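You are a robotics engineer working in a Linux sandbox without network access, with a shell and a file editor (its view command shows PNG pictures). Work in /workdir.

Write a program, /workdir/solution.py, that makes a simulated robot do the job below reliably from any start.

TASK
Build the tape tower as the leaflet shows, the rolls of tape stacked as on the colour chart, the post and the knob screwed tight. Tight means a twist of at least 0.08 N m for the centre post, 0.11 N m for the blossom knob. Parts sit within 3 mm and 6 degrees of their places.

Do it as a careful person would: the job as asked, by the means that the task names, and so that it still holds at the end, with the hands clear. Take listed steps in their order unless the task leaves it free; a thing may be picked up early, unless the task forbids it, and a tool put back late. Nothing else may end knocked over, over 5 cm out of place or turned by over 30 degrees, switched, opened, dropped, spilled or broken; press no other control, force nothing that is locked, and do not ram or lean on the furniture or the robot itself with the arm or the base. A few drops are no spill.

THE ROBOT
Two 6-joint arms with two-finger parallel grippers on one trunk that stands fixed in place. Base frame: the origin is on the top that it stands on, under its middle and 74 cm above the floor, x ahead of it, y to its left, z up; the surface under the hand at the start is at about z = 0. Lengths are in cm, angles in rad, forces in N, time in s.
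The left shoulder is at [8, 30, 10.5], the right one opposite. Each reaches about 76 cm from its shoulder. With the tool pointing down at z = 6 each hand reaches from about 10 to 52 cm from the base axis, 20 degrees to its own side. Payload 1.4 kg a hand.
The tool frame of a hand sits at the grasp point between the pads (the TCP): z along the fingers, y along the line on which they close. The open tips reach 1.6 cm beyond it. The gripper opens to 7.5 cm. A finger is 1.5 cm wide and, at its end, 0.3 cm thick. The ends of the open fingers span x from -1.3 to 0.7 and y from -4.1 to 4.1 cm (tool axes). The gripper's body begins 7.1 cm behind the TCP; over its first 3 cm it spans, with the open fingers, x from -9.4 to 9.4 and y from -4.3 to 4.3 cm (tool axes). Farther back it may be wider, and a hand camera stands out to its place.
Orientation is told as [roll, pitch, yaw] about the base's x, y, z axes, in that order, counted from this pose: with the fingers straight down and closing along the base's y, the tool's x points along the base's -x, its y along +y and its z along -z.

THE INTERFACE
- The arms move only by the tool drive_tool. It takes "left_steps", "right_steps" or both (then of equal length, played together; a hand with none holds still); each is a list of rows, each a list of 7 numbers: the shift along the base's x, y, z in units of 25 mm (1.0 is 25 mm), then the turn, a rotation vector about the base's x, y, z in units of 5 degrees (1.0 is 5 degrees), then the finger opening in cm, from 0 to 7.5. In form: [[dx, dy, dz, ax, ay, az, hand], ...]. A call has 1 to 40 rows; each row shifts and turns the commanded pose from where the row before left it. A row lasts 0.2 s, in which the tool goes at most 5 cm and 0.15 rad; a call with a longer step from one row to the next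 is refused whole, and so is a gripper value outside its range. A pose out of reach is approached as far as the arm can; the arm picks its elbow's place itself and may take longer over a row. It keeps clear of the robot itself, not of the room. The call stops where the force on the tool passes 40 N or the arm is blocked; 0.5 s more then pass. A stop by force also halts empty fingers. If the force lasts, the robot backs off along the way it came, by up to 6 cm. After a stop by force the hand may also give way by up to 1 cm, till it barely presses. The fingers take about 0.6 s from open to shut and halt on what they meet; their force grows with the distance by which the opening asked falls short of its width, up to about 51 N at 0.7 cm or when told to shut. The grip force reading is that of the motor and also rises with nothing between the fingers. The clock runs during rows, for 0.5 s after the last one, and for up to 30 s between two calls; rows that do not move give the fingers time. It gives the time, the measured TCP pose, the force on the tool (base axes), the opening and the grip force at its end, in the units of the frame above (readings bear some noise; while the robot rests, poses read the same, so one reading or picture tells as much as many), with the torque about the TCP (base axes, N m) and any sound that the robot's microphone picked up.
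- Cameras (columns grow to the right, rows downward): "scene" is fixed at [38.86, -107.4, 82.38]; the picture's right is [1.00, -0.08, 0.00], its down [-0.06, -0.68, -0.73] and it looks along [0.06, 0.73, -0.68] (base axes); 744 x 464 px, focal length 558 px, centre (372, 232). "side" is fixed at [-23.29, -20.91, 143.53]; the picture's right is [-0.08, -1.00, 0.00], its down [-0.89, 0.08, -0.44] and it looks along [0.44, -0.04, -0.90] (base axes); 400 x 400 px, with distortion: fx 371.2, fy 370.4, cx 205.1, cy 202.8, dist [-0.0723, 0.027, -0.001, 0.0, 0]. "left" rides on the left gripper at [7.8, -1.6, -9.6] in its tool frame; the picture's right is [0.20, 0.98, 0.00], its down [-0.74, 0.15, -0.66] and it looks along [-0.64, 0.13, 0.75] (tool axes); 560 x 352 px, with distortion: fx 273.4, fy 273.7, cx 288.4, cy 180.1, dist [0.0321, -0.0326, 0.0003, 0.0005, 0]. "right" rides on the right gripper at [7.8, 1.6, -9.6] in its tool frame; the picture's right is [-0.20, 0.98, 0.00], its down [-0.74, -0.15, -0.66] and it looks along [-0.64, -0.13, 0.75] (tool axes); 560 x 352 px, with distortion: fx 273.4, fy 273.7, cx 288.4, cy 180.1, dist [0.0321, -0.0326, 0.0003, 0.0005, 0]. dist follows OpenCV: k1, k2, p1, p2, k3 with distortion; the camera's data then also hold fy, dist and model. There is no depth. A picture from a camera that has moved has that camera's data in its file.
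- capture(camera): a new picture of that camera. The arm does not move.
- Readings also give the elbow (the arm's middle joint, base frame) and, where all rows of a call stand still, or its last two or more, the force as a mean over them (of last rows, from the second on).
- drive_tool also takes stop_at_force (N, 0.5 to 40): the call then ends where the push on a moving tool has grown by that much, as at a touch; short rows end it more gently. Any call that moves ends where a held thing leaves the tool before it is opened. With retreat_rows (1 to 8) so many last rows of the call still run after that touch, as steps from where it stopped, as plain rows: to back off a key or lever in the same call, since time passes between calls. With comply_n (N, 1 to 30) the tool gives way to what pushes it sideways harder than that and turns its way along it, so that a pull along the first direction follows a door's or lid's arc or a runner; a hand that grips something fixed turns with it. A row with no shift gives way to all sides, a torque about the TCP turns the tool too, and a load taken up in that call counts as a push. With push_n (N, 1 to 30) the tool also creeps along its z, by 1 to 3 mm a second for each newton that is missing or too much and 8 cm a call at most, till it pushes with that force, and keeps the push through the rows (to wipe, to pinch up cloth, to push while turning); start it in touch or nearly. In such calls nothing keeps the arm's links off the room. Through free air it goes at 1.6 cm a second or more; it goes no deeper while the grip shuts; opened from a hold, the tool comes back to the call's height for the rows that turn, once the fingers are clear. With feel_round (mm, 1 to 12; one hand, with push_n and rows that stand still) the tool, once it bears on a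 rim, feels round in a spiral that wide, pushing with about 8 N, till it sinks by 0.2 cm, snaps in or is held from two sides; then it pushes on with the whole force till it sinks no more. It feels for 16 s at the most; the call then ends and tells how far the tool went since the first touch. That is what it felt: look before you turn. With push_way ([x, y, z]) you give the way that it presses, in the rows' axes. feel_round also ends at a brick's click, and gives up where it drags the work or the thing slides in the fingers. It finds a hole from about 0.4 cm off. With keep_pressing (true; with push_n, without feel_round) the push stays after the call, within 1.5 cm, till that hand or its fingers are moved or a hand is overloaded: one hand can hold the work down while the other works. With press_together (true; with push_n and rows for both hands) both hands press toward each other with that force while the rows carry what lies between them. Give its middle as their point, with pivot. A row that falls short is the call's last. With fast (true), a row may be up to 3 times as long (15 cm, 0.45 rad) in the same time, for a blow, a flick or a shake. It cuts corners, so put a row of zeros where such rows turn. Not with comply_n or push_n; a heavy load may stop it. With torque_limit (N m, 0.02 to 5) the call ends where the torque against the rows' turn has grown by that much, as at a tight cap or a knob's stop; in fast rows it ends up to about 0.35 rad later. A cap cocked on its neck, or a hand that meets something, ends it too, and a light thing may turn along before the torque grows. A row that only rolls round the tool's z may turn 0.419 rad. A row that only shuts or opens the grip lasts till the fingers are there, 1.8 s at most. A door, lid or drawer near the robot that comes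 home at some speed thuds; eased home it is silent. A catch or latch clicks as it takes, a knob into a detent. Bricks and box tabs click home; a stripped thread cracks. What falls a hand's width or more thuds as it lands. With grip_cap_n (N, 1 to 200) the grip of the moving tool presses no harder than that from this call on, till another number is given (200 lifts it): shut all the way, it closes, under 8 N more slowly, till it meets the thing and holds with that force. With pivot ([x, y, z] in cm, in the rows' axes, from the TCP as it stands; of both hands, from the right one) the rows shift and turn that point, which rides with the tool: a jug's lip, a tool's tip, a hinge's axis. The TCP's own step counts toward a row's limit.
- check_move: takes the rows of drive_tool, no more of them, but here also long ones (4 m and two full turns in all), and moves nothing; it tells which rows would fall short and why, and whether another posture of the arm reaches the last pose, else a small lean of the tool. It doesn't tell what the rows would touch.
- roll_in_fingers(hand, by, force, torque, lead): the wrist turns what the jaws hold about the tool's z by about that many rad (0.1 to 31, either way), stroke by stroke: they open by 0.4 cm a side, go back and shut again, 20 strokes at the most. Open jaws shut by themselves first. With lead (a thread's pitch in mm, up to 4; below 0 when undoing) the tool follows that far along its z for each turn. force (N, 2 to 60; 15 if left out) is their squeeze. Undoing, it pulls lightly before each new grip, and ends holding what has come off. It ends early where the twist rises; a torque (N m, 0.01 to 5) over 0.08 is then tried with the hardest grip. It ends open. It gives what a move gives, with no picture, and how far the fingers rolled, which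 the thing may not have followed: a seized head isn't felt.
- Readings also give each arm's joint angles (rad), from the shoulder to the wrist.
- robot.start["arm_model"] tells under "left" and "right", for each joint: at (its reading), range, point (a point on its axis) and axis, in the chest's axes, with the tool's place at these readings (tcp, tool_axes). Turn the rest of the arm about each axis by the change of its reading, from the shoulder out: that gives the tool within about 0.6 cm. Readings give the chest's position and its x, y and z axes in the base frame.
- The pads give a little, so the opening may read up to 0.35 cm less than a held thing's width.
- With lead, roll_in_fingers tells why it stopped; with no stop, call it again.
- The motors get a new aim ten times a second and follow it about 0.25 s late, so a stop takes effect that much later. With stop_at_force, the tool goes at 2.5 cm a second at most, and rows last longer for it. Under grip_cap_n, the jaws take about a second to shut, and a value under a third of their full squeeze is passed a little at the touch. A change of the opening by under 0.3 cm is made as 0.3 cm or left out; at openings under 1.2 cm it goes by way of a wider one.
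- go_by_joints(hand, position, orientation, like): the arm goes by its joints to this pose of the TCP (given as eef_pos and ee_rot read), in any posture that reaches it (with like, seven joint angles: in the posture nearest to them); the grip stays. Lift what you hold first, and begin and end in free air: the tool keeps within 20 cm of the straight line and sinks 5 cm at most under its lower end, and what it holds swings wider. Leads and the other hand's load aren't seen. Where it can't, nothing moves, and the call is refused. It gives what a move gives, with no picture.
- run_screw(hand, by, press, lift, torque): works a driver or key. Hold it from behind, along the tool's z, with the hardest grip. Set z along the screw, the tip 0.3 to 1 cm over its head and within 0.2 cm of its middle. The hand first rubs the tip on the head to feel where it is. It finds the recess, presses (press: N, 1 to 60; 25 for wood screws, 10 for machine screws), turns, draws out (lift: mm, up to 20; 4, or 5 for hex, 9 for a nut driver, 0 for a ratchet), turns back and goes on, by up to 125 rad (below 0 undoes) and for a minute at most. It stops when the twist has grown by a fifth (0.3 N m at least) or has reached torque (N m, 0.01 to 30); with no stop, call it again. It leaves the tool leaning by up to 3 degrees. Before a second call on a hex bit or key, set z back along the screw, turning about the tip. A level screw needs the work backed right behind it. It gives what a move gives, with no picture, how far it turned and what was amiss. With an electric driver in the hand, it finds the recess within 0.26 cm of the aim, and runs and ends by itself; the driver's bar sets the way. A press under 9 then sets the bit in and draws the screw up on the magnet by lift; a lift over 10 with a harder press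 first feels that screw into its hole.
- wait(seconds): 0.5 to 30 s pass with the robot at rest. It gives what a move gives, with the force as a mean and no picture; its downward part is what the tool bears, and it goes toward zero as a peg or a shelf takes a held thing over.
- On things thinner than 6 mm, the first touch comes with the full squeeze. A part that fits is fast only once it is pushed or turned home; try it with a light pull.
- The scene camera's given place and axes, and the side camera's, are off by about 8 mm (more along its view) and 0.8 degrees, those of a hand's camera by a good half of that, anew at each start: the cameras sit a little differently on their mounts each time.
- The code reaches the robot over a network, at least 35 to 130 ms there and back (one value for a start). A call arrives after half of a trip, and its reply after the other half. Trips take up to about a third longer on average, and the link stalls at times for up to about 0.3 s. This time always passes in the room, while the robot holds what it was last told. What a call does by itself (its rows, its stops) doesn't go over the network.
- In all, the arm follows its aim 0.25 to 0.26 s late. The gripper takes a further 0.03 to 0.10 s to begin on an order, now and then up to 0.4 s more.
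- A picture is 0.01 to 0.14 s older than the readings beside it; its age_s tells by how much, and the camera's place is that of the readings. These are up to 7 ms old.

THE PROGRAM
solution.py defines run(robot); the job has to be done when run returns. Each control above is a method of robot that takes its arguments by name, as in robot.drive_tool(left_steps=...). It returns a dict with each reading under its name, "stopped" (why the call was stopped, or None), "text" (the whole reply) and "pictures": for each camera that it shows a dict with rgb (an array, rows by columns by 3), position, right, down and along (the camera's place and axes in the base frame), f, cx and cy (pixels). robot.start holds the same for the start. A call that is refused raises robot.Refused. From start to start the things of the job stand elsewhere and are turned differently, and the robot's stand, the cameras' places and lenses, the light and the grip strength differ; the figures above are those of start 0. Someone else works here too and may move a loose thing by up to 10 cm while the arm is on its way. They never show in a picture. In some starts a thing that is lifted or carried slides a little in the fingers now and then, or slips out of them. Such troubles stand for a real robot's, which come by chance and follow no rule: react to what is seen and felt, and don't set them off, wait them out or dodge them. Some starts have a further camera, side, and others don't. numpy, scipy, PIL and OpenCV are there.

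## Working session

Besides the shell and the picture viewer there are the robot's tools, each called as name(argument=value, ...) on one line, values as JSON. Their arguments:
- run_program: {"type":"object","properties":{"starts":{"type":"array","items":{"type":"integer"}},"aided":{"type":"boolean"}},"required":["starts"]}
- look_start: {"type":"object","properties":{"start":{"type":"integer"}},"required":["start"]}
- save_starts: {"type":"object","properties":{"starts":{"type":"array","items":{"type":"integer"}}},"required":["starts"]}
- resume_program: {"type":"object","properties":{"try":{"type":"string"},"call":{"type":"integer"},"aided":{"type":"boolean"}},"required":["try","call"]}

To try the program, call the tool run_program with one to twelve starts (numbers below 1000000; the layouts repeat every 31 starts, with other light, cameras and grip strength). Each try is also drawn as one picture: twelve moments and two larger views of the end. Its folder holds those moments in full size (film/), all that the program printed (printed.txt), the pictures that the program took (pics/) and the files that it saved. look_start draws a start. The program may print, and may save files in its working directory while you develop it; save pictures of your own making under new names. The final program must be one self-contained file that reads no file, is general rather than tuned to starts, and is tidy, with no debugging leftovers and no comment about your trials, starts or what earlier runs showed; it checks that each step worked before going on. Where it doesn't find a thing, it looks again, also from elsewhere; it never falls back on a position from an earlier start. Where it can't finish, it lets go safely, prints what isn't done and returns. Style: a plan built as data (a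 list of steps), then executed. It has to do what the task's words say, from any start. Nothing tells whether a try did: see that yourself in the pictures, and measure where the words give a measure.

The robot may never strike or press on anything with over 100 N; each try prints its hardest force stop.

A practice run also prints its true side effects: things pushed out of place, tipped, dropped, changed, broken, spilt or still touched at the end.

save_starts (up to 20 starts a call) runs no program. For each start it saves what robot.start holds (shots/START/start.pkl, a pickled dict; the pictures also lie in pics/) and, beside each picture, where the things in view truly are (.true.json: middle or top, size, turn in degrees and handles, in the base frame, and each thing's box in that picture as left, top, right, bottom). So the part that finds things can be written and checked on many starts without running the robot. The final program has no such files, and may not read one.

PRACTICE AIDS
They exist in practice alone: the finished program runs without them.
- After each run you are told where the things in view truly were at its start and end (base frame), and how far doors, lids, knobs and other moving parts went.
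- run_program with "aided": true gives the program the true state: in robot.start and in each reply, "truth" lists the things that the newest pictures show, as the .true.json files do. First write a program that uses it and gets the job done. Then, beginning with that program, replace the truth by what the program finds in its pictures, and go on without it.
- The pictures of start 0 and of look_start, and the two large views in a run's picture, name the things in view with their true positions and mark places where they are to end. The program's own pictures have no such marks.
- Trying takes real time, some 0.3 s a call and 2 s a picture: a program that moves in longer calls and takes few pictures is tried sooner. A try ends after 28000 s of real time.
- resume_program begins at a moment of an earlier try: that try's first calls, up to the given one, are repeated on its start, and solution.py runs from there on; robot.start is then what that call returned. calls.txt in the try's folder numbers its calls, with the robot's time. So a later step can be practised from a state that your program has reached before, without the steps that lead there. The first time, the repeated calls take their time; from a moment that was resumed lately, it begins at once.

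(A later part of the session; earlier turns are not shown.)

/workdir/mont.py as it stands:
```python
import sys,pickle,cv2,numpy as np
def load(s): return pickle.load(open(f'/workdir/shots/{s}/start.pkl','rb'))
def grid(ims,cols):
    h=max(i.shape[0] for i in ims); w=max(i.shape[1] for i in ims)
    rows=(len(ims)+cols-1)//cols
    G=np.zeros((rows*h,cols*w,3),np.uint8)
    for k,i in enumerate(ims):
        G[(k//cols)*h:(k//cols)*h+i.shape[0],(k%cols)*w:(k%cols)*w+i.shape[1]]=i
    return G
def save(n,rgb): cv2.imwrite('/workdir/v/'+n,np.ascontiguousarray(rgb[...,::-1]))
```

View /workdir/v/c.png

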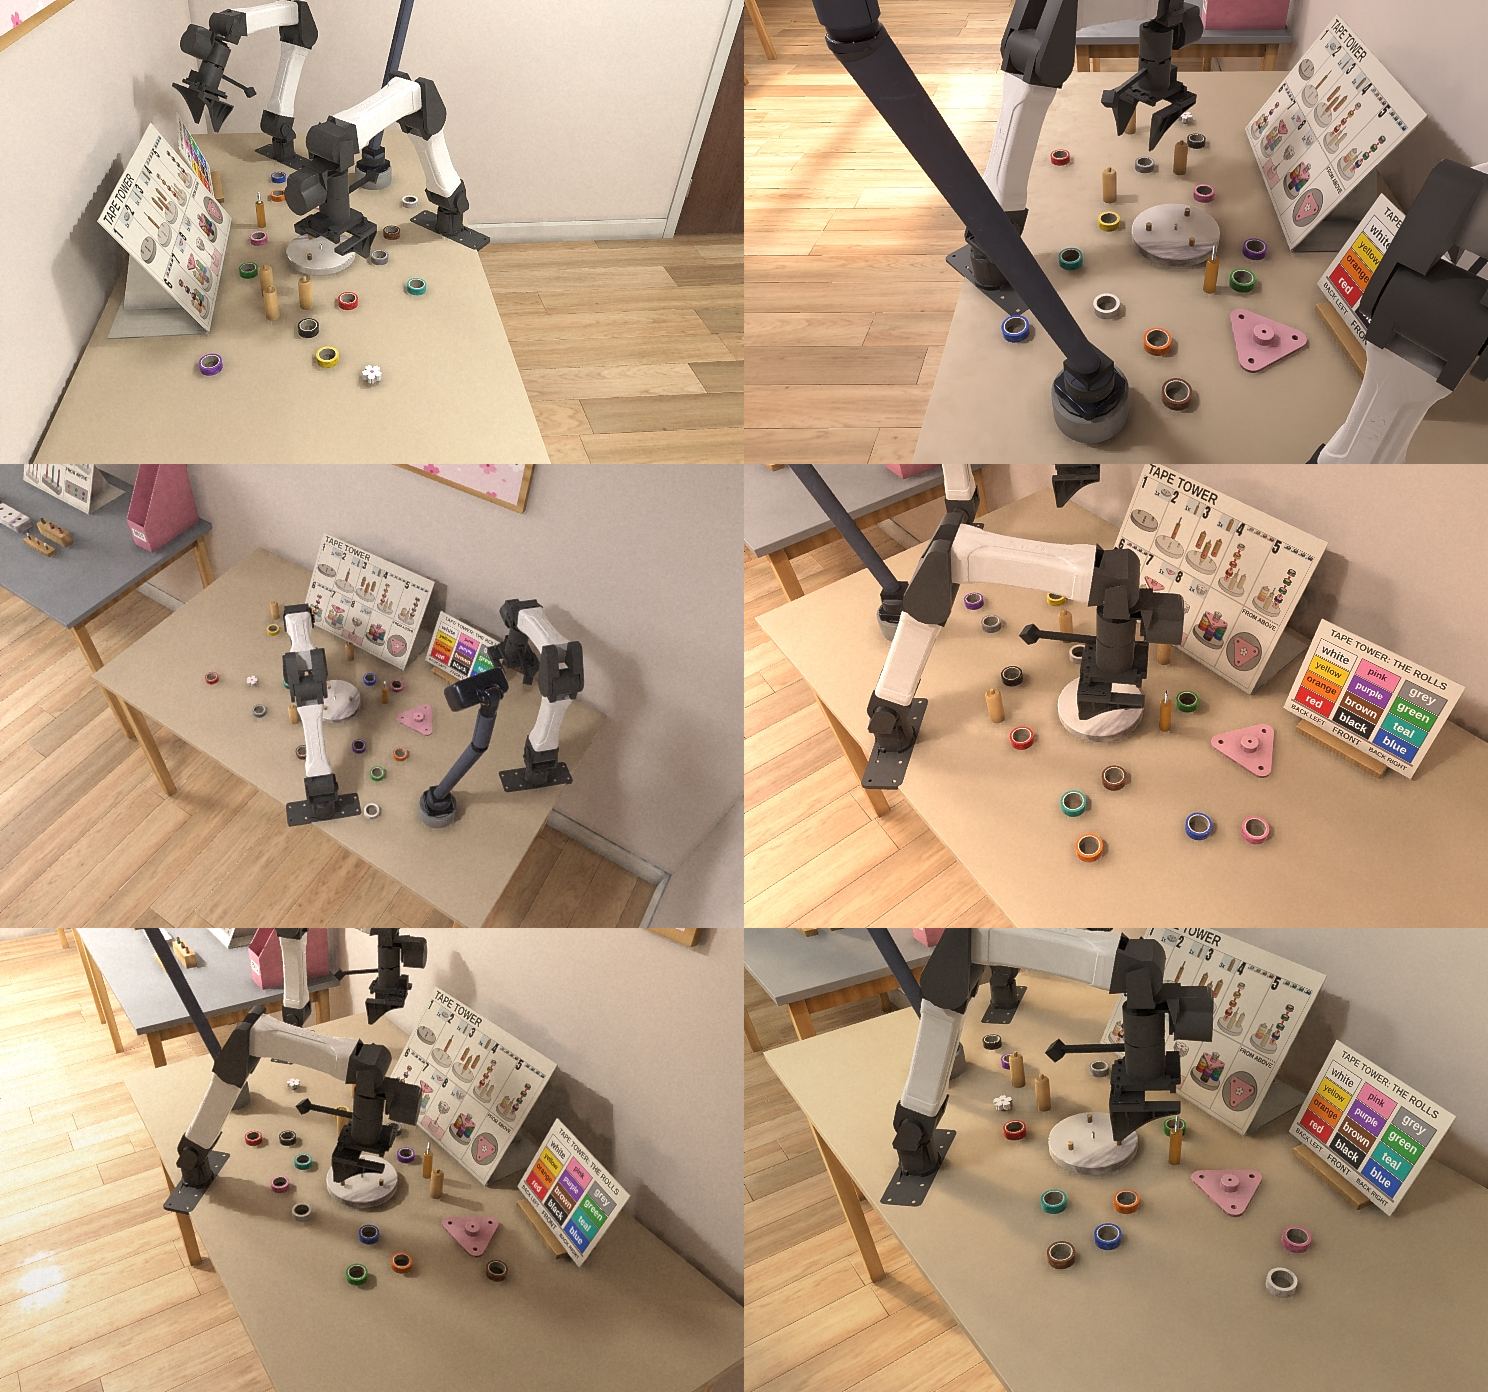

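View /workdir/v/d.png

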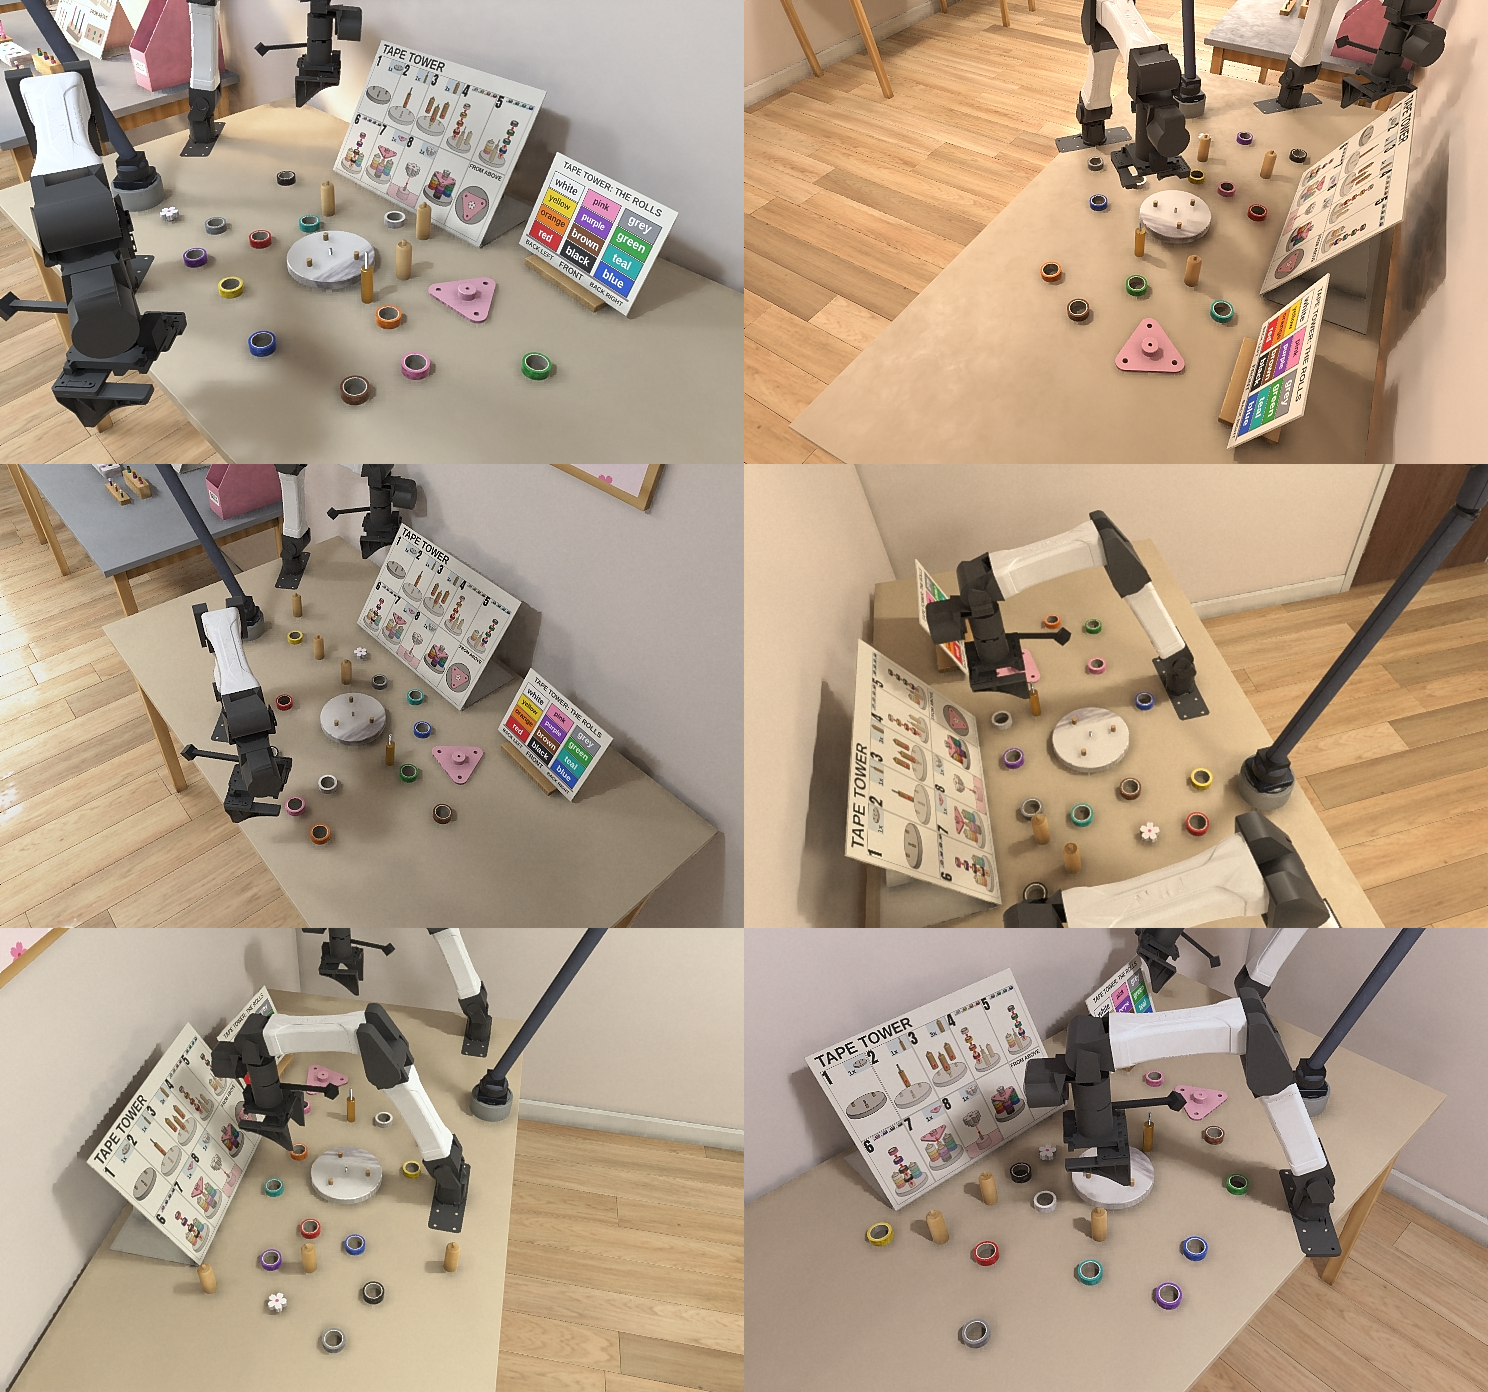

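View /workdir/v/e.png

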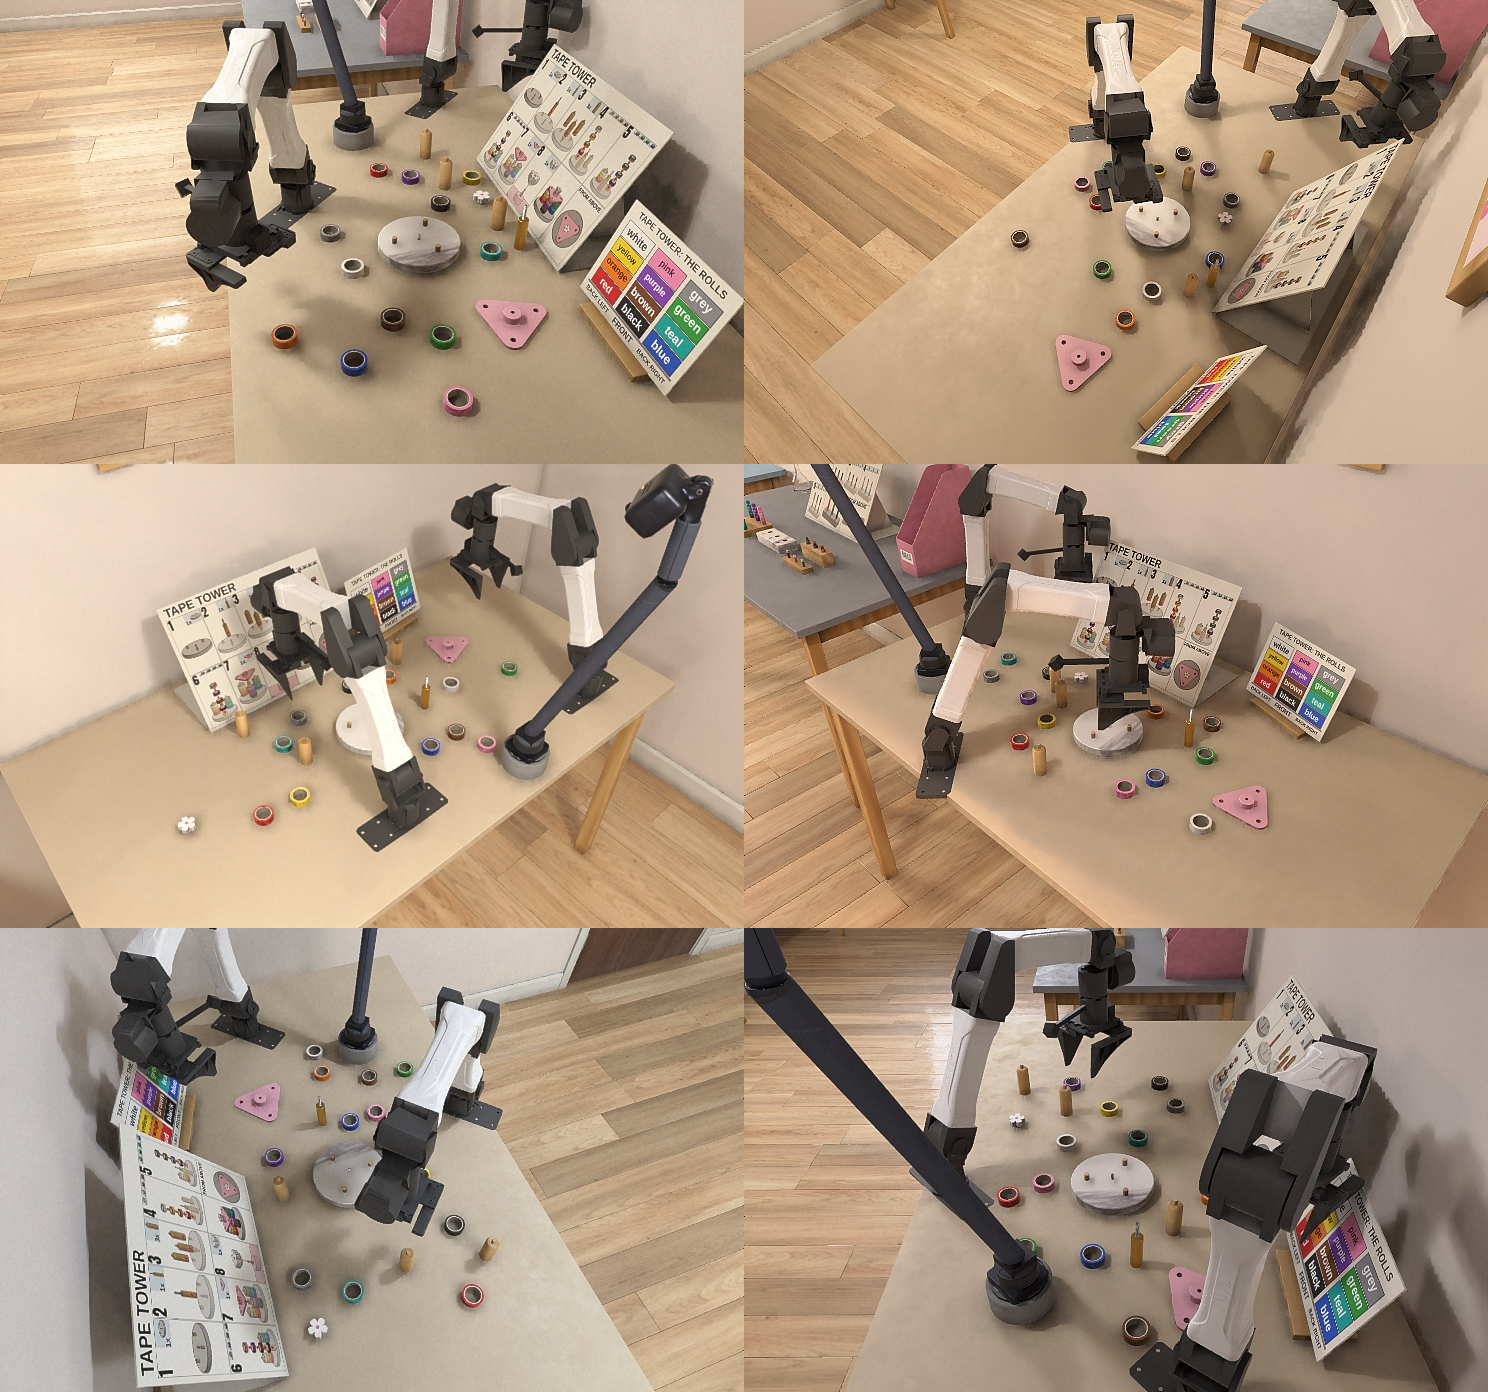

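View /workdir/v/f.png

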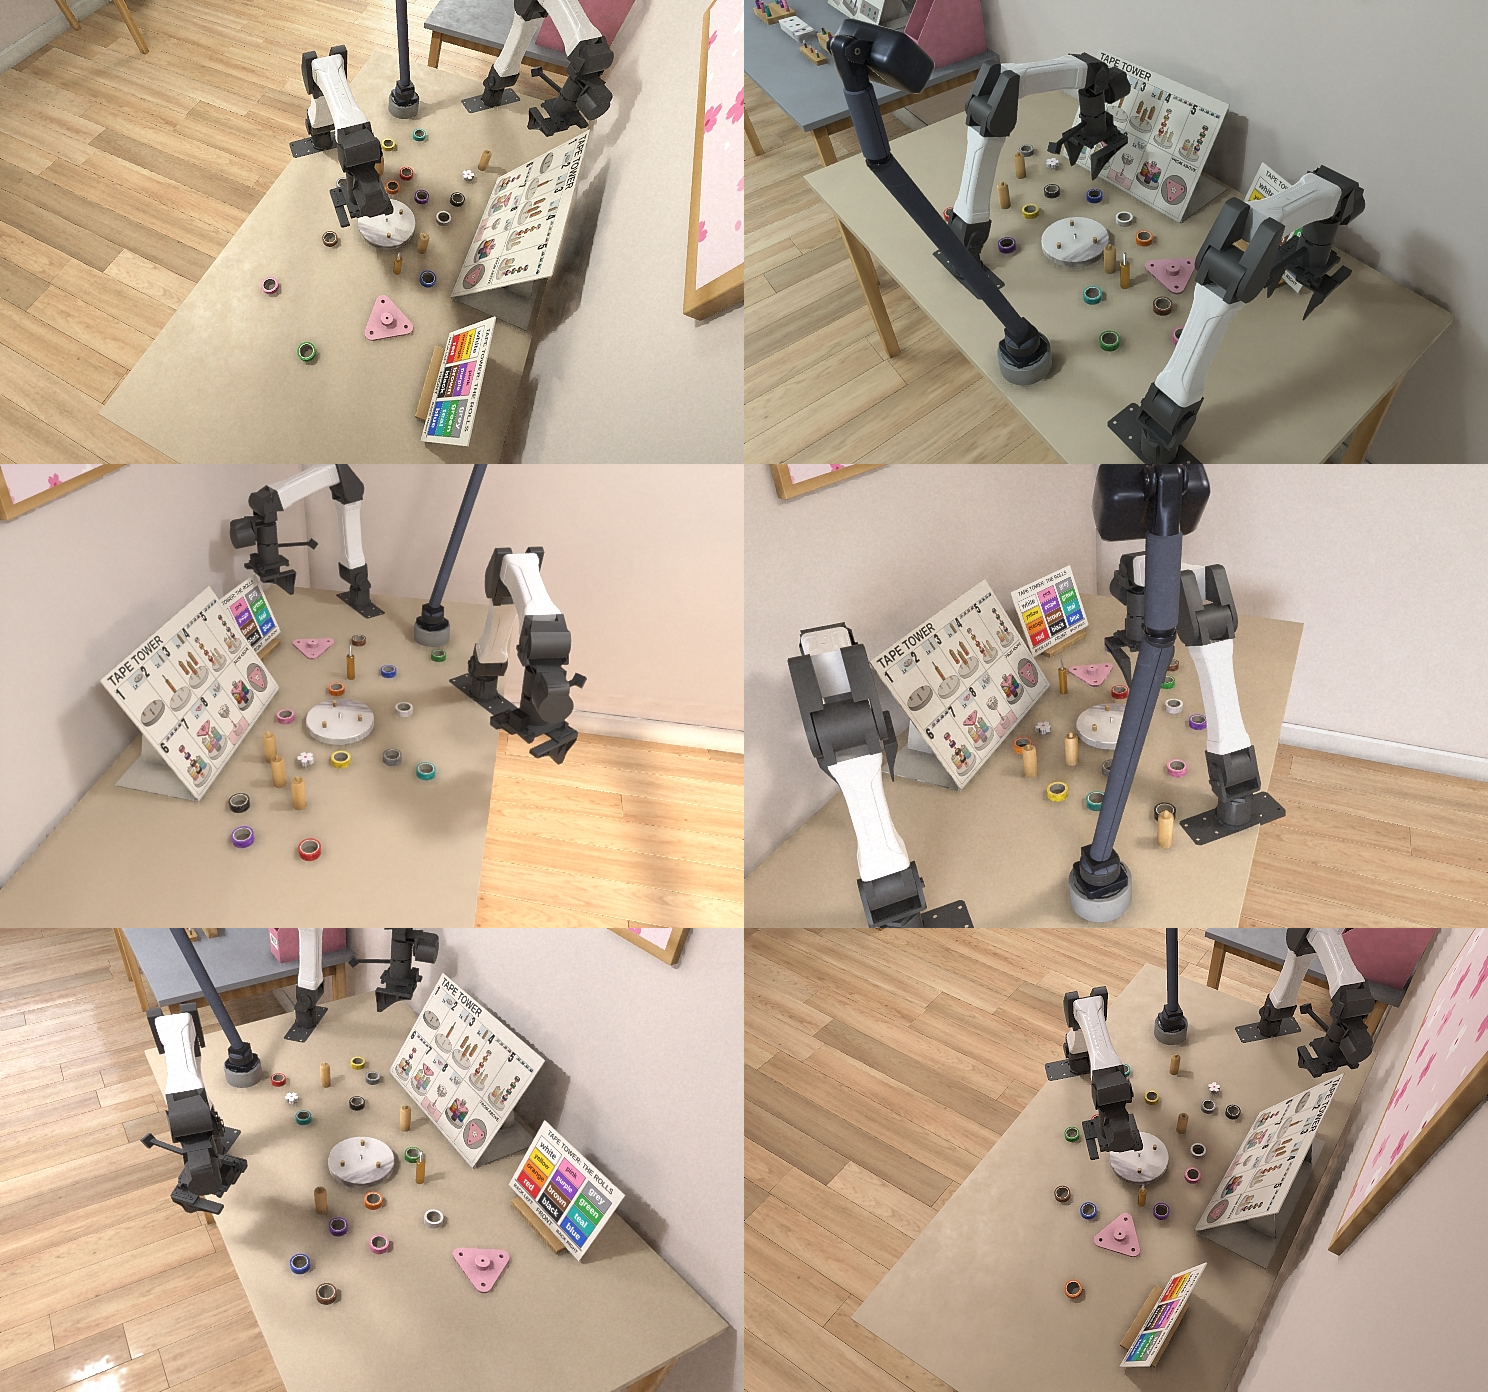

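```bash
cd /workdir; python3 -c "
from mont import *
import json
def warp(s,q,W=1500,H=1000):
    im=load(s)['pictures']['scene']['rgb']
    M=cv2.getPerspectiveTransform(np.float32(q),np.float32([[0,0],[W,0],[W,H],[0,H]]))
    return cv2.warpPerspective(im,M,(W,H),flags=cv2.INTER_CUBIC)
save('a.png',warp(13,[[381,40],[548,93],[481,245],[333,171]]))
np.set_printoptions(precision=1,suppress=True,linewidth=200)
for s in range(40):
    d=load(s); T={}
    for c in d['pictures']:
        for t in json.load(open(f'shots/{s}/pics/000_{c}.true.json'))['things']:
            T[(t['name'],tuple(t['centre']))]=t
    names=set(k[0] for k in T)
    print(s,list(d['pictures']),len(T),'L',d['left_eef_pos'],d['left_ee_rot'][2],'R',d['right_eef_pos'],d['right_ee_rot'][2],[ (n,t['centre'],t['size'],t['yaw']) for (n,_),t in T.items() if 'roll' not in n and 'spindle' not in n] if s<4 else '')
"
```

```text
0 ['scene', 'right', 'left', 'side'] 16 L [30.41, 29.74, 14.73] 0.0 R [39.77, -29.7, 12.05] -0.002 [('pink top plate', [72.7, -39.1, 1.0], [11.7, 10.6, 2.0], 45.0)]
1 ['scene', 'right', 'left', 'side'] 16 L [30.51, 29.72, 13.17] -0.001 R [39.76, -29.71, 12.11] 0.0 [('pink top plate', [71.1, -30.1, 1.0], [11.7, 10.6, 2.0], 145.0)]
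2 ['scene', 'right', 'left', 'side'] 16 L [30.71, 29.67, 11.45] -0.004 R [18.71, -62.84, 11.93] 0.0 [('pink top plate', [71.6, -26.1, 1.0], [11.7, 10.6, 2.0], -76.0)]
3 ['scene', 'right', 'left', 'side'] 16 L [39.7, 29.7, 12.85] 0.0 R [30.88, -29.77, 18.15] -0.002 [('pink top plate', [25.6, -13.8, 1.0], [11.7, 10.6, 2.0], 55.0)]
4 ['scene', 'right', 'left', 'side'] 16 L [16.09, 54.07, 12.59] 0.0 R [30.52, -29.72, 12.58] 0.002 
5 ['scene', 'right', 'left', 'side'] 16 L [39.67, 29.67, 11.28] 0.0 R [39.79, -29.67, 11.98] 0.0 
6 ['scene', 'right', 'left', 'side'] 16 L [18.25, 53.13, 11.92] -0.002 R [39.81, -29.68, 12.12] -0.007 
7 ['scene', 'right', 'left', 'side'] 16 L [39.79, 29.69, 12.36] -0.002 R [30.51, -29.67, 17.96] 0.0 
8 ['scene', 'right', 'left', 'side'] 16 L [39.72, 29.69, 12.96] 0.0 R [40.02, -29.95, 17.38] -0.001 
9 ['scene', 'right', 'left', 'side'] 16 L [39.8, 29.67, 10.42] -0.002 R [30.56, -29.66, 12.54] 0.0 
10 ['scene', 'right', 'left', 'side'] 16 L [30.38, 29.71, 14.73] 0.0 R [39.87, -29.72, 12.06] 0.002 
11 ['scene', 'right', 'left', 'side'] 16 L [30.38, 29.71, 14.19] 0.0 R [39.9, -29.72, 11.9] -0.002 
12 ['scene', 'right', 'left', 'side'] 16 L [30.51, 29.79, 17.92] 0.0 R [39.96, -29.71, 12.72] -0.005 
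13 ['scene', 'right', 'left', 'side'] 16 L [30.78, 29.72, 11.62] -0.002 R [18.66, -62.83, 12.0] -0.004 
14 ['scene', 'right', 'left', 'side'] 16 L [30.38, 29.73, 14.38] 0.0 R [39.68, -29.67, 12.36] 0.0 
15 ['scene', 'right', 'left', 'side'] 16 L [29.73, 24.38, 14.48] 0.0 R [18.77, -62.78, 12.05] -0.003 
16 ['scene', 'right', 'left', 'side'] 16 L [39.73, 29.67, 12.39] 0.0 R [39.76, -29.72, 12.08] 0.004 
17 ['scene', 'right', 'left', 'side'] 16 L [39.87, 29.7, 11.15] -0.002 R [39.77, -29.69, 12.02] -0.009 
18 ['scene', 'right', 'left', 'side'] 16 L [39.85, 29.69, 12.58] -0.002 R [30.62, -29.78, 12.83] 0.002 
19 ['scene', 'right', 'left', 'side'] 16 L [29.69, 24.3, 13.95] -0.001 R [18.74, -62.79, 11.95] -0.002 
20 ['scene', 'right', 'left', 'side'] 16 L [30.61, 29.74, 12.07] 0.0 R [39.81, -29.76, 12.06] -0.002 
21 ['scene', 'right', 'left', 'side'] 16 L [39.88, 29.68, 11.6] 0.0 R [39.93, -29.72, 12.66] -0.002 
22 ['scene', 'right', 'left', 'side'] 16 L [29.85, 24.29, 12.73] 0.0 R [39.74, -29.71, 12.12] 0.0 
23 ['scene', 'right', 'left', 'side'] 16 L [39.53, 29.75, 11.99] 0.0 R [29.9, -24.29, 12.65] 0.0 
24 ['scene', 'right', 'left', 'side'] 16 L [39.79, 29.68, 12.4] 0.0 R [30.07, -24.49, 13.08] 0.0 
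25 ['scene', 'right', 'left', 'side'] 16 L [30.63, 29.73, 12.16] 0.002 R [39.78, -29.69, 12.12] 0.002 
26 ['scene', 'right', 'left', 'side'] 16 L [39.92, 29.71, 11.83] 0.0 R [39.73, -29.69, 12.14] -0.003 
27 ['scene', 'right', 'left', 'side'] 16 L [19.37, 62.53, 11.84] 0.003 R [30.53, -29.73, 12.61] 0.0 
28 ['scene', 'right', 'left', 'side'] 16 L [30.59, 29.71, 12.58] 0.0 R [39.81, -29.75, 12.02] 0.016 
29 ['scene', 'right', 'left', 'side'] 16 L [30.59, 29.71, 12.76] 0.0 R [15.77, -54.06, 13.21] 0.005 
30 ['scene', 'right', 'left', 'side'] 16 L [30.53, 29.72, 13.03] -0.002 R [39.77, -29.7, 12.14] 0.0 
31 ['scene', 'right', 'left', 'side'] 16 L [30.39, 29.74, 14.73] 0.0 R [39.76, -29.71, 12.05] -0.002 
32 ['scene', 'right', 'left', 'side'] 16 L [30.51, 29.72, 13.17] -0.001 R [39.77, -29.71, 12.09] 0.0 
33 ['scene', 'right', 'left', 'side'] 16 L [30.7, 29.65, 11.41] -0.003 R [18.72, -62.84, 11.93] 0.0 
34 ['scene', 'right', 'left', 'side'] 16 L [39.71, 29.7, 12.87] 0.0 R [30.87, -29.76, 18.15] -0.002 
35 ['scene', 'right', 'left', 'side'] 16 L [16.04, 54.06, 12.62] 0.0 R [30.54, -29.73, 12.58] 0.002 
36 ['scene', 'right', 'left', 'side'] 16 L [39.71, 29.66, 11.28] 0.0 R [39.79, -29.68, 11.96] 0.0 
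37 ['scene', 'right', 'left', 'side'] 16 L [18.23, 53.15, 11.93] -0.002 R [39.79, -29.69, 12.12] -0.007 
38 ['scene', 'right', 'left', 'side'] 16 L [39.81, 29.69, 12.38] -0.002 R [30.54, -29.67, 17.98] 0.0 
39 ['scene', 'right', 'left', 'side'] 16 L [39.7, 29.69, 12.96] 0.0 R [40.22, -29.94, 17.76] 0.0 
```

View /workdir/v/a.png

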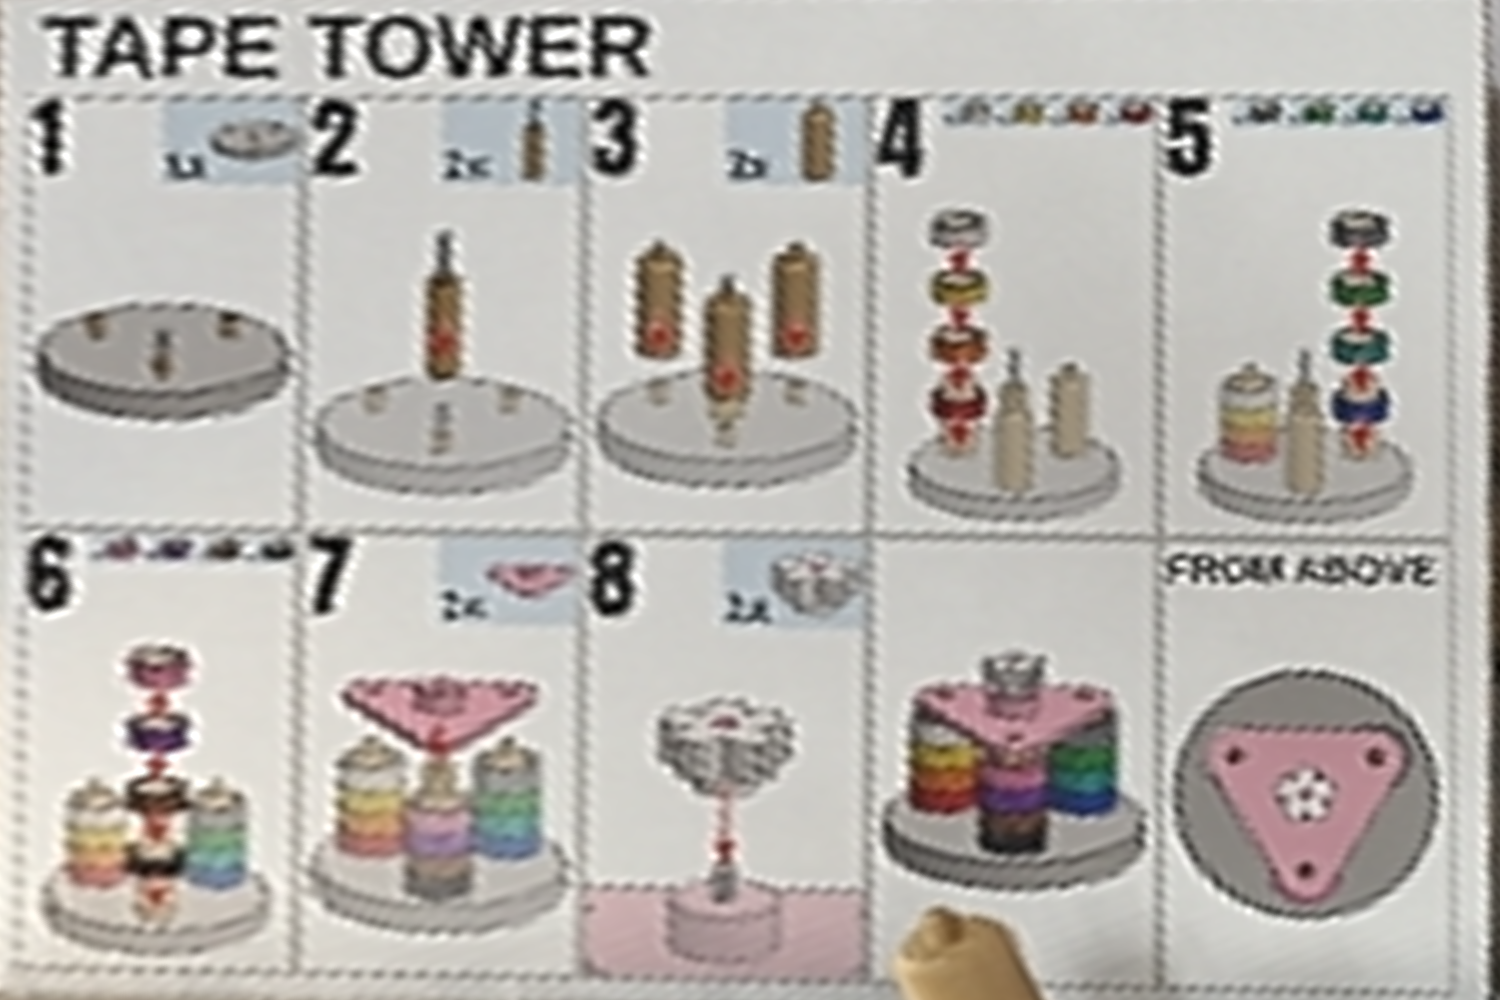

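look_start(start=13)

```text
time: 0.0
left_eef_pos: [30.78, 29.72, 11.62]
left_ee_rot: [-0.005, 0.007, -0.002]
left_force: [-0.7, -0.3, -0.3]
left_torque: [0.0, 0.02, 0.0]
left_width: 7.51
left_finger_force: 0.1
left_joint angles: [0.007, 0.082, 0.0, 1.777, 1.29, 1.566, 0.007]
left_elbow: [10.12, 30.0, 36.79]
right_eef_pos: [18.66, -62.83, 12.0]
right_ee_rot: [-0.014, 0.007, -0.004]
right_force: [-0.5, 0.9, -0.1]
right_torque: [-0.06, 0.01, 0.01]
right_width: 7.51
right_finger_force: 0.0
right_joint angles: [-1.087, 0.372, 0.0, 1.403, 1.358, 1.583, -1.082]
right_elbow: [11.4, -40.3, 35.12]
chest position: [0.01, -0.01, 10.5]
chest axes: [[1.0, 0.0, 0.0], [0.0, 1.0, 0.0], [0.0, 0.0, 1.0]]
pictures: runs/003_start13/pics/000_scene.png, runs/003_start13/pics/000_right.png, runs/003_start13/pics/000_left.png, runs/003_start13/pics/000_side.png
```

View /workdir/runs/003_start13/pics/000_scene.png

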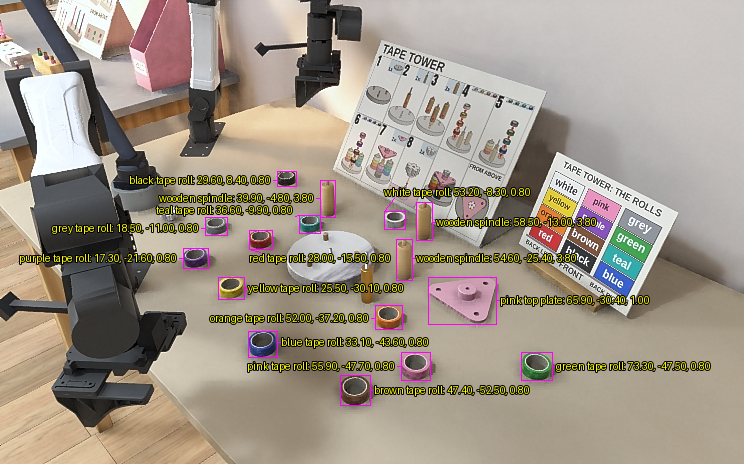

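```bash
cd /workdir; cat > kin.py <<'E'
import numpy as np, pickle, json
from scipy.spatial.transform import Rotation as Rot
def truth(s):
    T={}
    d=pickle.load(open(f'/workdir/shots/{s}/start.pkl','rb'))
    for c in d['pictures']:
        for t in json.load(open(f'/workdir/shots/{s}/pics/000_{c}.true.json'))['things']:
            T[(t['name'],tuple(t['centre']))]=t
    return list(T.values())
E
python3 -c "
from mont import *
from kin import *
np.set_printoptions(precision=1,suppress=True,linewidth=200)
ims=[]
for s in range(31):
    d=load(s); T=truth(s)
    p=d['pictures']['scene']
    # top-down warp
    sc=3.0
    X,Y=np.meshgrid(np.arange(95,-15,-1/sc),np.arange(80,-80,-1/sc),indexing='ij')
    P=np.stack([X,Y,0*X+1.5],-1)-p['position']
    z=P@p['along']; u=(P@p['right'])/z*p['f']+p['cx']; v=(P@p['down'])/z*p['f']+p['cy']
    im=cv2.remap(p['rgb'],u.astype('f4'),v.astype('f4'),cv2.INTER_LINEAR)
    for t in T:
        cv2.circle(im,(int((80-t['centre'][1])*sc),int((95-t['centre'][0])*sc)),7,(255,0,0) if 'spindle' in t['name'] else (0,0,255),1)
    for y in (30,-30): cv2.circle(im,(int((80-y)*sc),int((95-6)*sc)),int(51*sc),(0,255,0),1)
    cv2.putText(im,str(s),(5,25),0,1,(255,255,0),2)
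    ims.append(im)
    C=np.array([t['centre'][:2] for t in T]); 
    dl=np.hypot(*(C-[6,30]).T); dr=np.hypot(*(C-[6,-30]).T)
    m='L' if dl.mean()<dr.mean() else 'R'; dm=dl if m=='L' else dr
    o=np.argsort(-np.minimum(dl,dr))[:3]
    print(s,m,'main min',dm.min().round(1),'max',np.sort(dm)[-4:],'either:',[(T[i]['name'].split()[0]+T[i]['name'][-5:],min(dl[i],dr[i]).round(1).item()) for i in o], 'mast',np.hypot(*C.T).min().round(1), 'minsep',np.sort(np.linalg.norm(C[:,None]-C[None],axis=2).ravel())[len(C)].round(1))
save('a.png',grid(ims[:16],4)); save('b.png',grid(ims[16:],4))
"
```

```text
0 R main min 19.0 max [53.1 55.  59.6 67.3] either: [('pinkplate', 67.3), ('blue roll', 59.6), ('green roll', 55.0)] mast 13.9 minsep 6.4
1 R main min 17.2 max [51.7 59.1 60.1 65.1] either: [('pinkplate', 65.1), ('orange roll', 60.1), ('green roll', 59.1)] mast 13.7 minsep 7.0
2 R main min 14.5 max [50.9 51.1 65.7 67.1] either: [('pink roll', 67.1), ('pinkplate', 65.7), ('woodenindle', 51.1)] mast 10.8 minsep 7.8
3 L main min 12.6 max [50.1 51.2 55.7 57.3] either: [('black roll', 57.3), ('woodenindle', 55.7), ('woodenindle', 51.2)] mast 10.8 minsep 7.1
4 L main min 12.3 max [53.4 54.4 54.9 58.4] either: [('yellow roll', 58.4), ('grey roll', 54.9), ('purple roll', 54.4)] mast 10.6 minsep 7.8
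5 L main min 11.9 max [42.  43.9 49.5 51.2] either: [('yellow roll', 51.2), ('woodenindle', 43.9), ('pinkplate', 42.0)] mast 17.8 minsep 5.9
6 L main min 10.3 max [45.6 45.7 51.8 54.6] either: [('pinkplate', 45.7), ('woodenindle', 41.0), ('teal roll', 37.1)] mast 11.3 minsep 7.6
7 L main min 14.3 max [50.5 51.2 52.4 67.1] either: [('purple roll', 67.1), ('yellow roll', 52.4), ('woodenindle', 50.5)] mast 15.7 minsep 7.2
8 L main min 13.1 max [45.4 45.6 52.9 56.7] either: [('black roll', 56.7), ('woodenindle', 52.9), ('woodenindle', 45.6)] mast 11.7 minsep 7.4
9 L main min 13.0 max [55.5 59.2 70.2 76.9] either: [('woodenindle', 76.9), ('yellow roll', 70.2), ('red roll', 59.2)] mast 17.6 minsep 7.0
10 R main min 18.0 max [52.4 54.7 62.5 63.2] either: [('pink roll', 63.2), ('pinkplate', 62.5), ('blue roll', 54.7)] mast 15.1 minsep 6.1
11 R main min 17.2 max [50.9 52.8 60.1 68. ] either: [('brown roll', 68.0), ('pinkplate', 60.1), ('woodenindle', 52.8)] mast 18.8 minsep 7.3
12 R main min 17.5 max [45.  53.1 62.  62.7] either: [('pink roll', 62.7), ('white roll', 62.0), ('pinkplate', 53.1)] mast 9.1 minsep 7.6
13 R main min 14.1 max [52.9 55.2 59.9 69.5] either: [('green roll', 69.5), ('pinkplate', 59.9), ('woodenindle', 55.2)] mast 21.5 minsep 6.1
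14 R main min 12.0 max [53.4 56.6 62.3 66.6] either: [('pinkplate', 66.6), ('teal roll', 62.3), ('brown roll', 56.6)] mast 20.9 minsep 8.0
15 R main min 11.7 max [45.3 45.3 55.6 56.4] either: [('brown roll', 56.4), ('pinkplate', 55.6), ('green roll', 45.3)] mast 11.5 minsep 8.5
16 R main min 9.7 max [46.6 48.2 54.5 55.7] either: [('woodenindle', 46.6), ('black roll', 44.8), ('grey roll', 43.8)] mast 11.9 minsep 6.1
17 L main min 10.4 max [42.  43.5 47.5 53.1] either: [('woodenindle', 53.1), ('pinkplate', 45.6), ('pink roll', 43.5)] mast 19.3 minsep 7.7
18 L main min 13.5 max [58.5 62.  66.2 76.6] either: [('yellow roll', 76.6), ('woodenindle', 66.2), ('grey roll', 62.0)] mast 23.3 minsep 7.9
19 R main min 13.2 max [45.7 47.  52.3 58.2] either: [('pink roll', 58.2), ('pinkplate', 52.3), ('green roll', 47.0)] mast 16.5 minsep 6.7
20 R main min 15.8 max [54.  56.2 59.8 69.2] either: [('pinkplate', 69.2), ('orange roll', 59.8), ('woodenindle', 56.2)] mast 21.8 minsep 7.4
21 L main min 11.3 max [42.5 48.9 53.6 56.7] either: [('woodenindle', 47.6), ('woodenindle', 42.5), ('orange roll', 42.1)] mast 8.9 minsep 7.0
22 R main min 17.1 max [55.9 56.1 60.3 64.3] either: [('pinkplate', 64.3), ('brown roll', 60.3), ('green roll', 56.1)] mast 13.4 minsep 6.6
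23 L main min 16.9 max [46.7 47.  51.4 54.7] either: [('grey roll', 54.7), ('teal roll', 51.4), ('woodenindle', 46.7)] mast 10.3 minsep 6.5
24 L main min 12.4 max [49.4 51.9 52.3 54.7] either: [('black roll', 54.7), ('grey roll', 51.9), ('purple roll', 40.7)] mast 8.9 minsep 7.2
25 R main min 18.6 max [50.4 56.  62.  65.8] either: [('green roll', 65.8), ('pinkplate', 62.0), ('blue roll', 56.0)] mast 13.7 minsep 6.7
26 L main min 10.6 max [44.5 46.6 47.  50.5] either: [('grey roll', 47.0), ('pinkplate', 44.0), ('orange roll', 40.8)] mast 16.9 minsep 7.4
27 L main min 20.1 max [56.5 63.4 65.7 69.7] either: [('purple roll', 69.7), ('black roll', 65.7), ('red roll', 63.4)] mast 11.0 minsep 7.9
28 R main min 12.8 max [48.7 57.  61.  70.3] either: [('blue roll', 70.3), ('pinkplate', 61.0), ('brown roll', 57.0)] mast 16.4 minsep 7.0
29 R main min 24.9 max [49.8 50.  56.4 70.4] either: [('pinkplate', 70.4), ('white roll', 56.4), ('brown roll', 50.0)] mast 10.0 minsep 6.7
30 R main min 13.1 max [48.6 52.9 57.  68.1] either: [('orange roll', 68.1), ('pinkplate', 57.0), ('purple roll', 52.9)] mast 15.4 minsep 5.6
```

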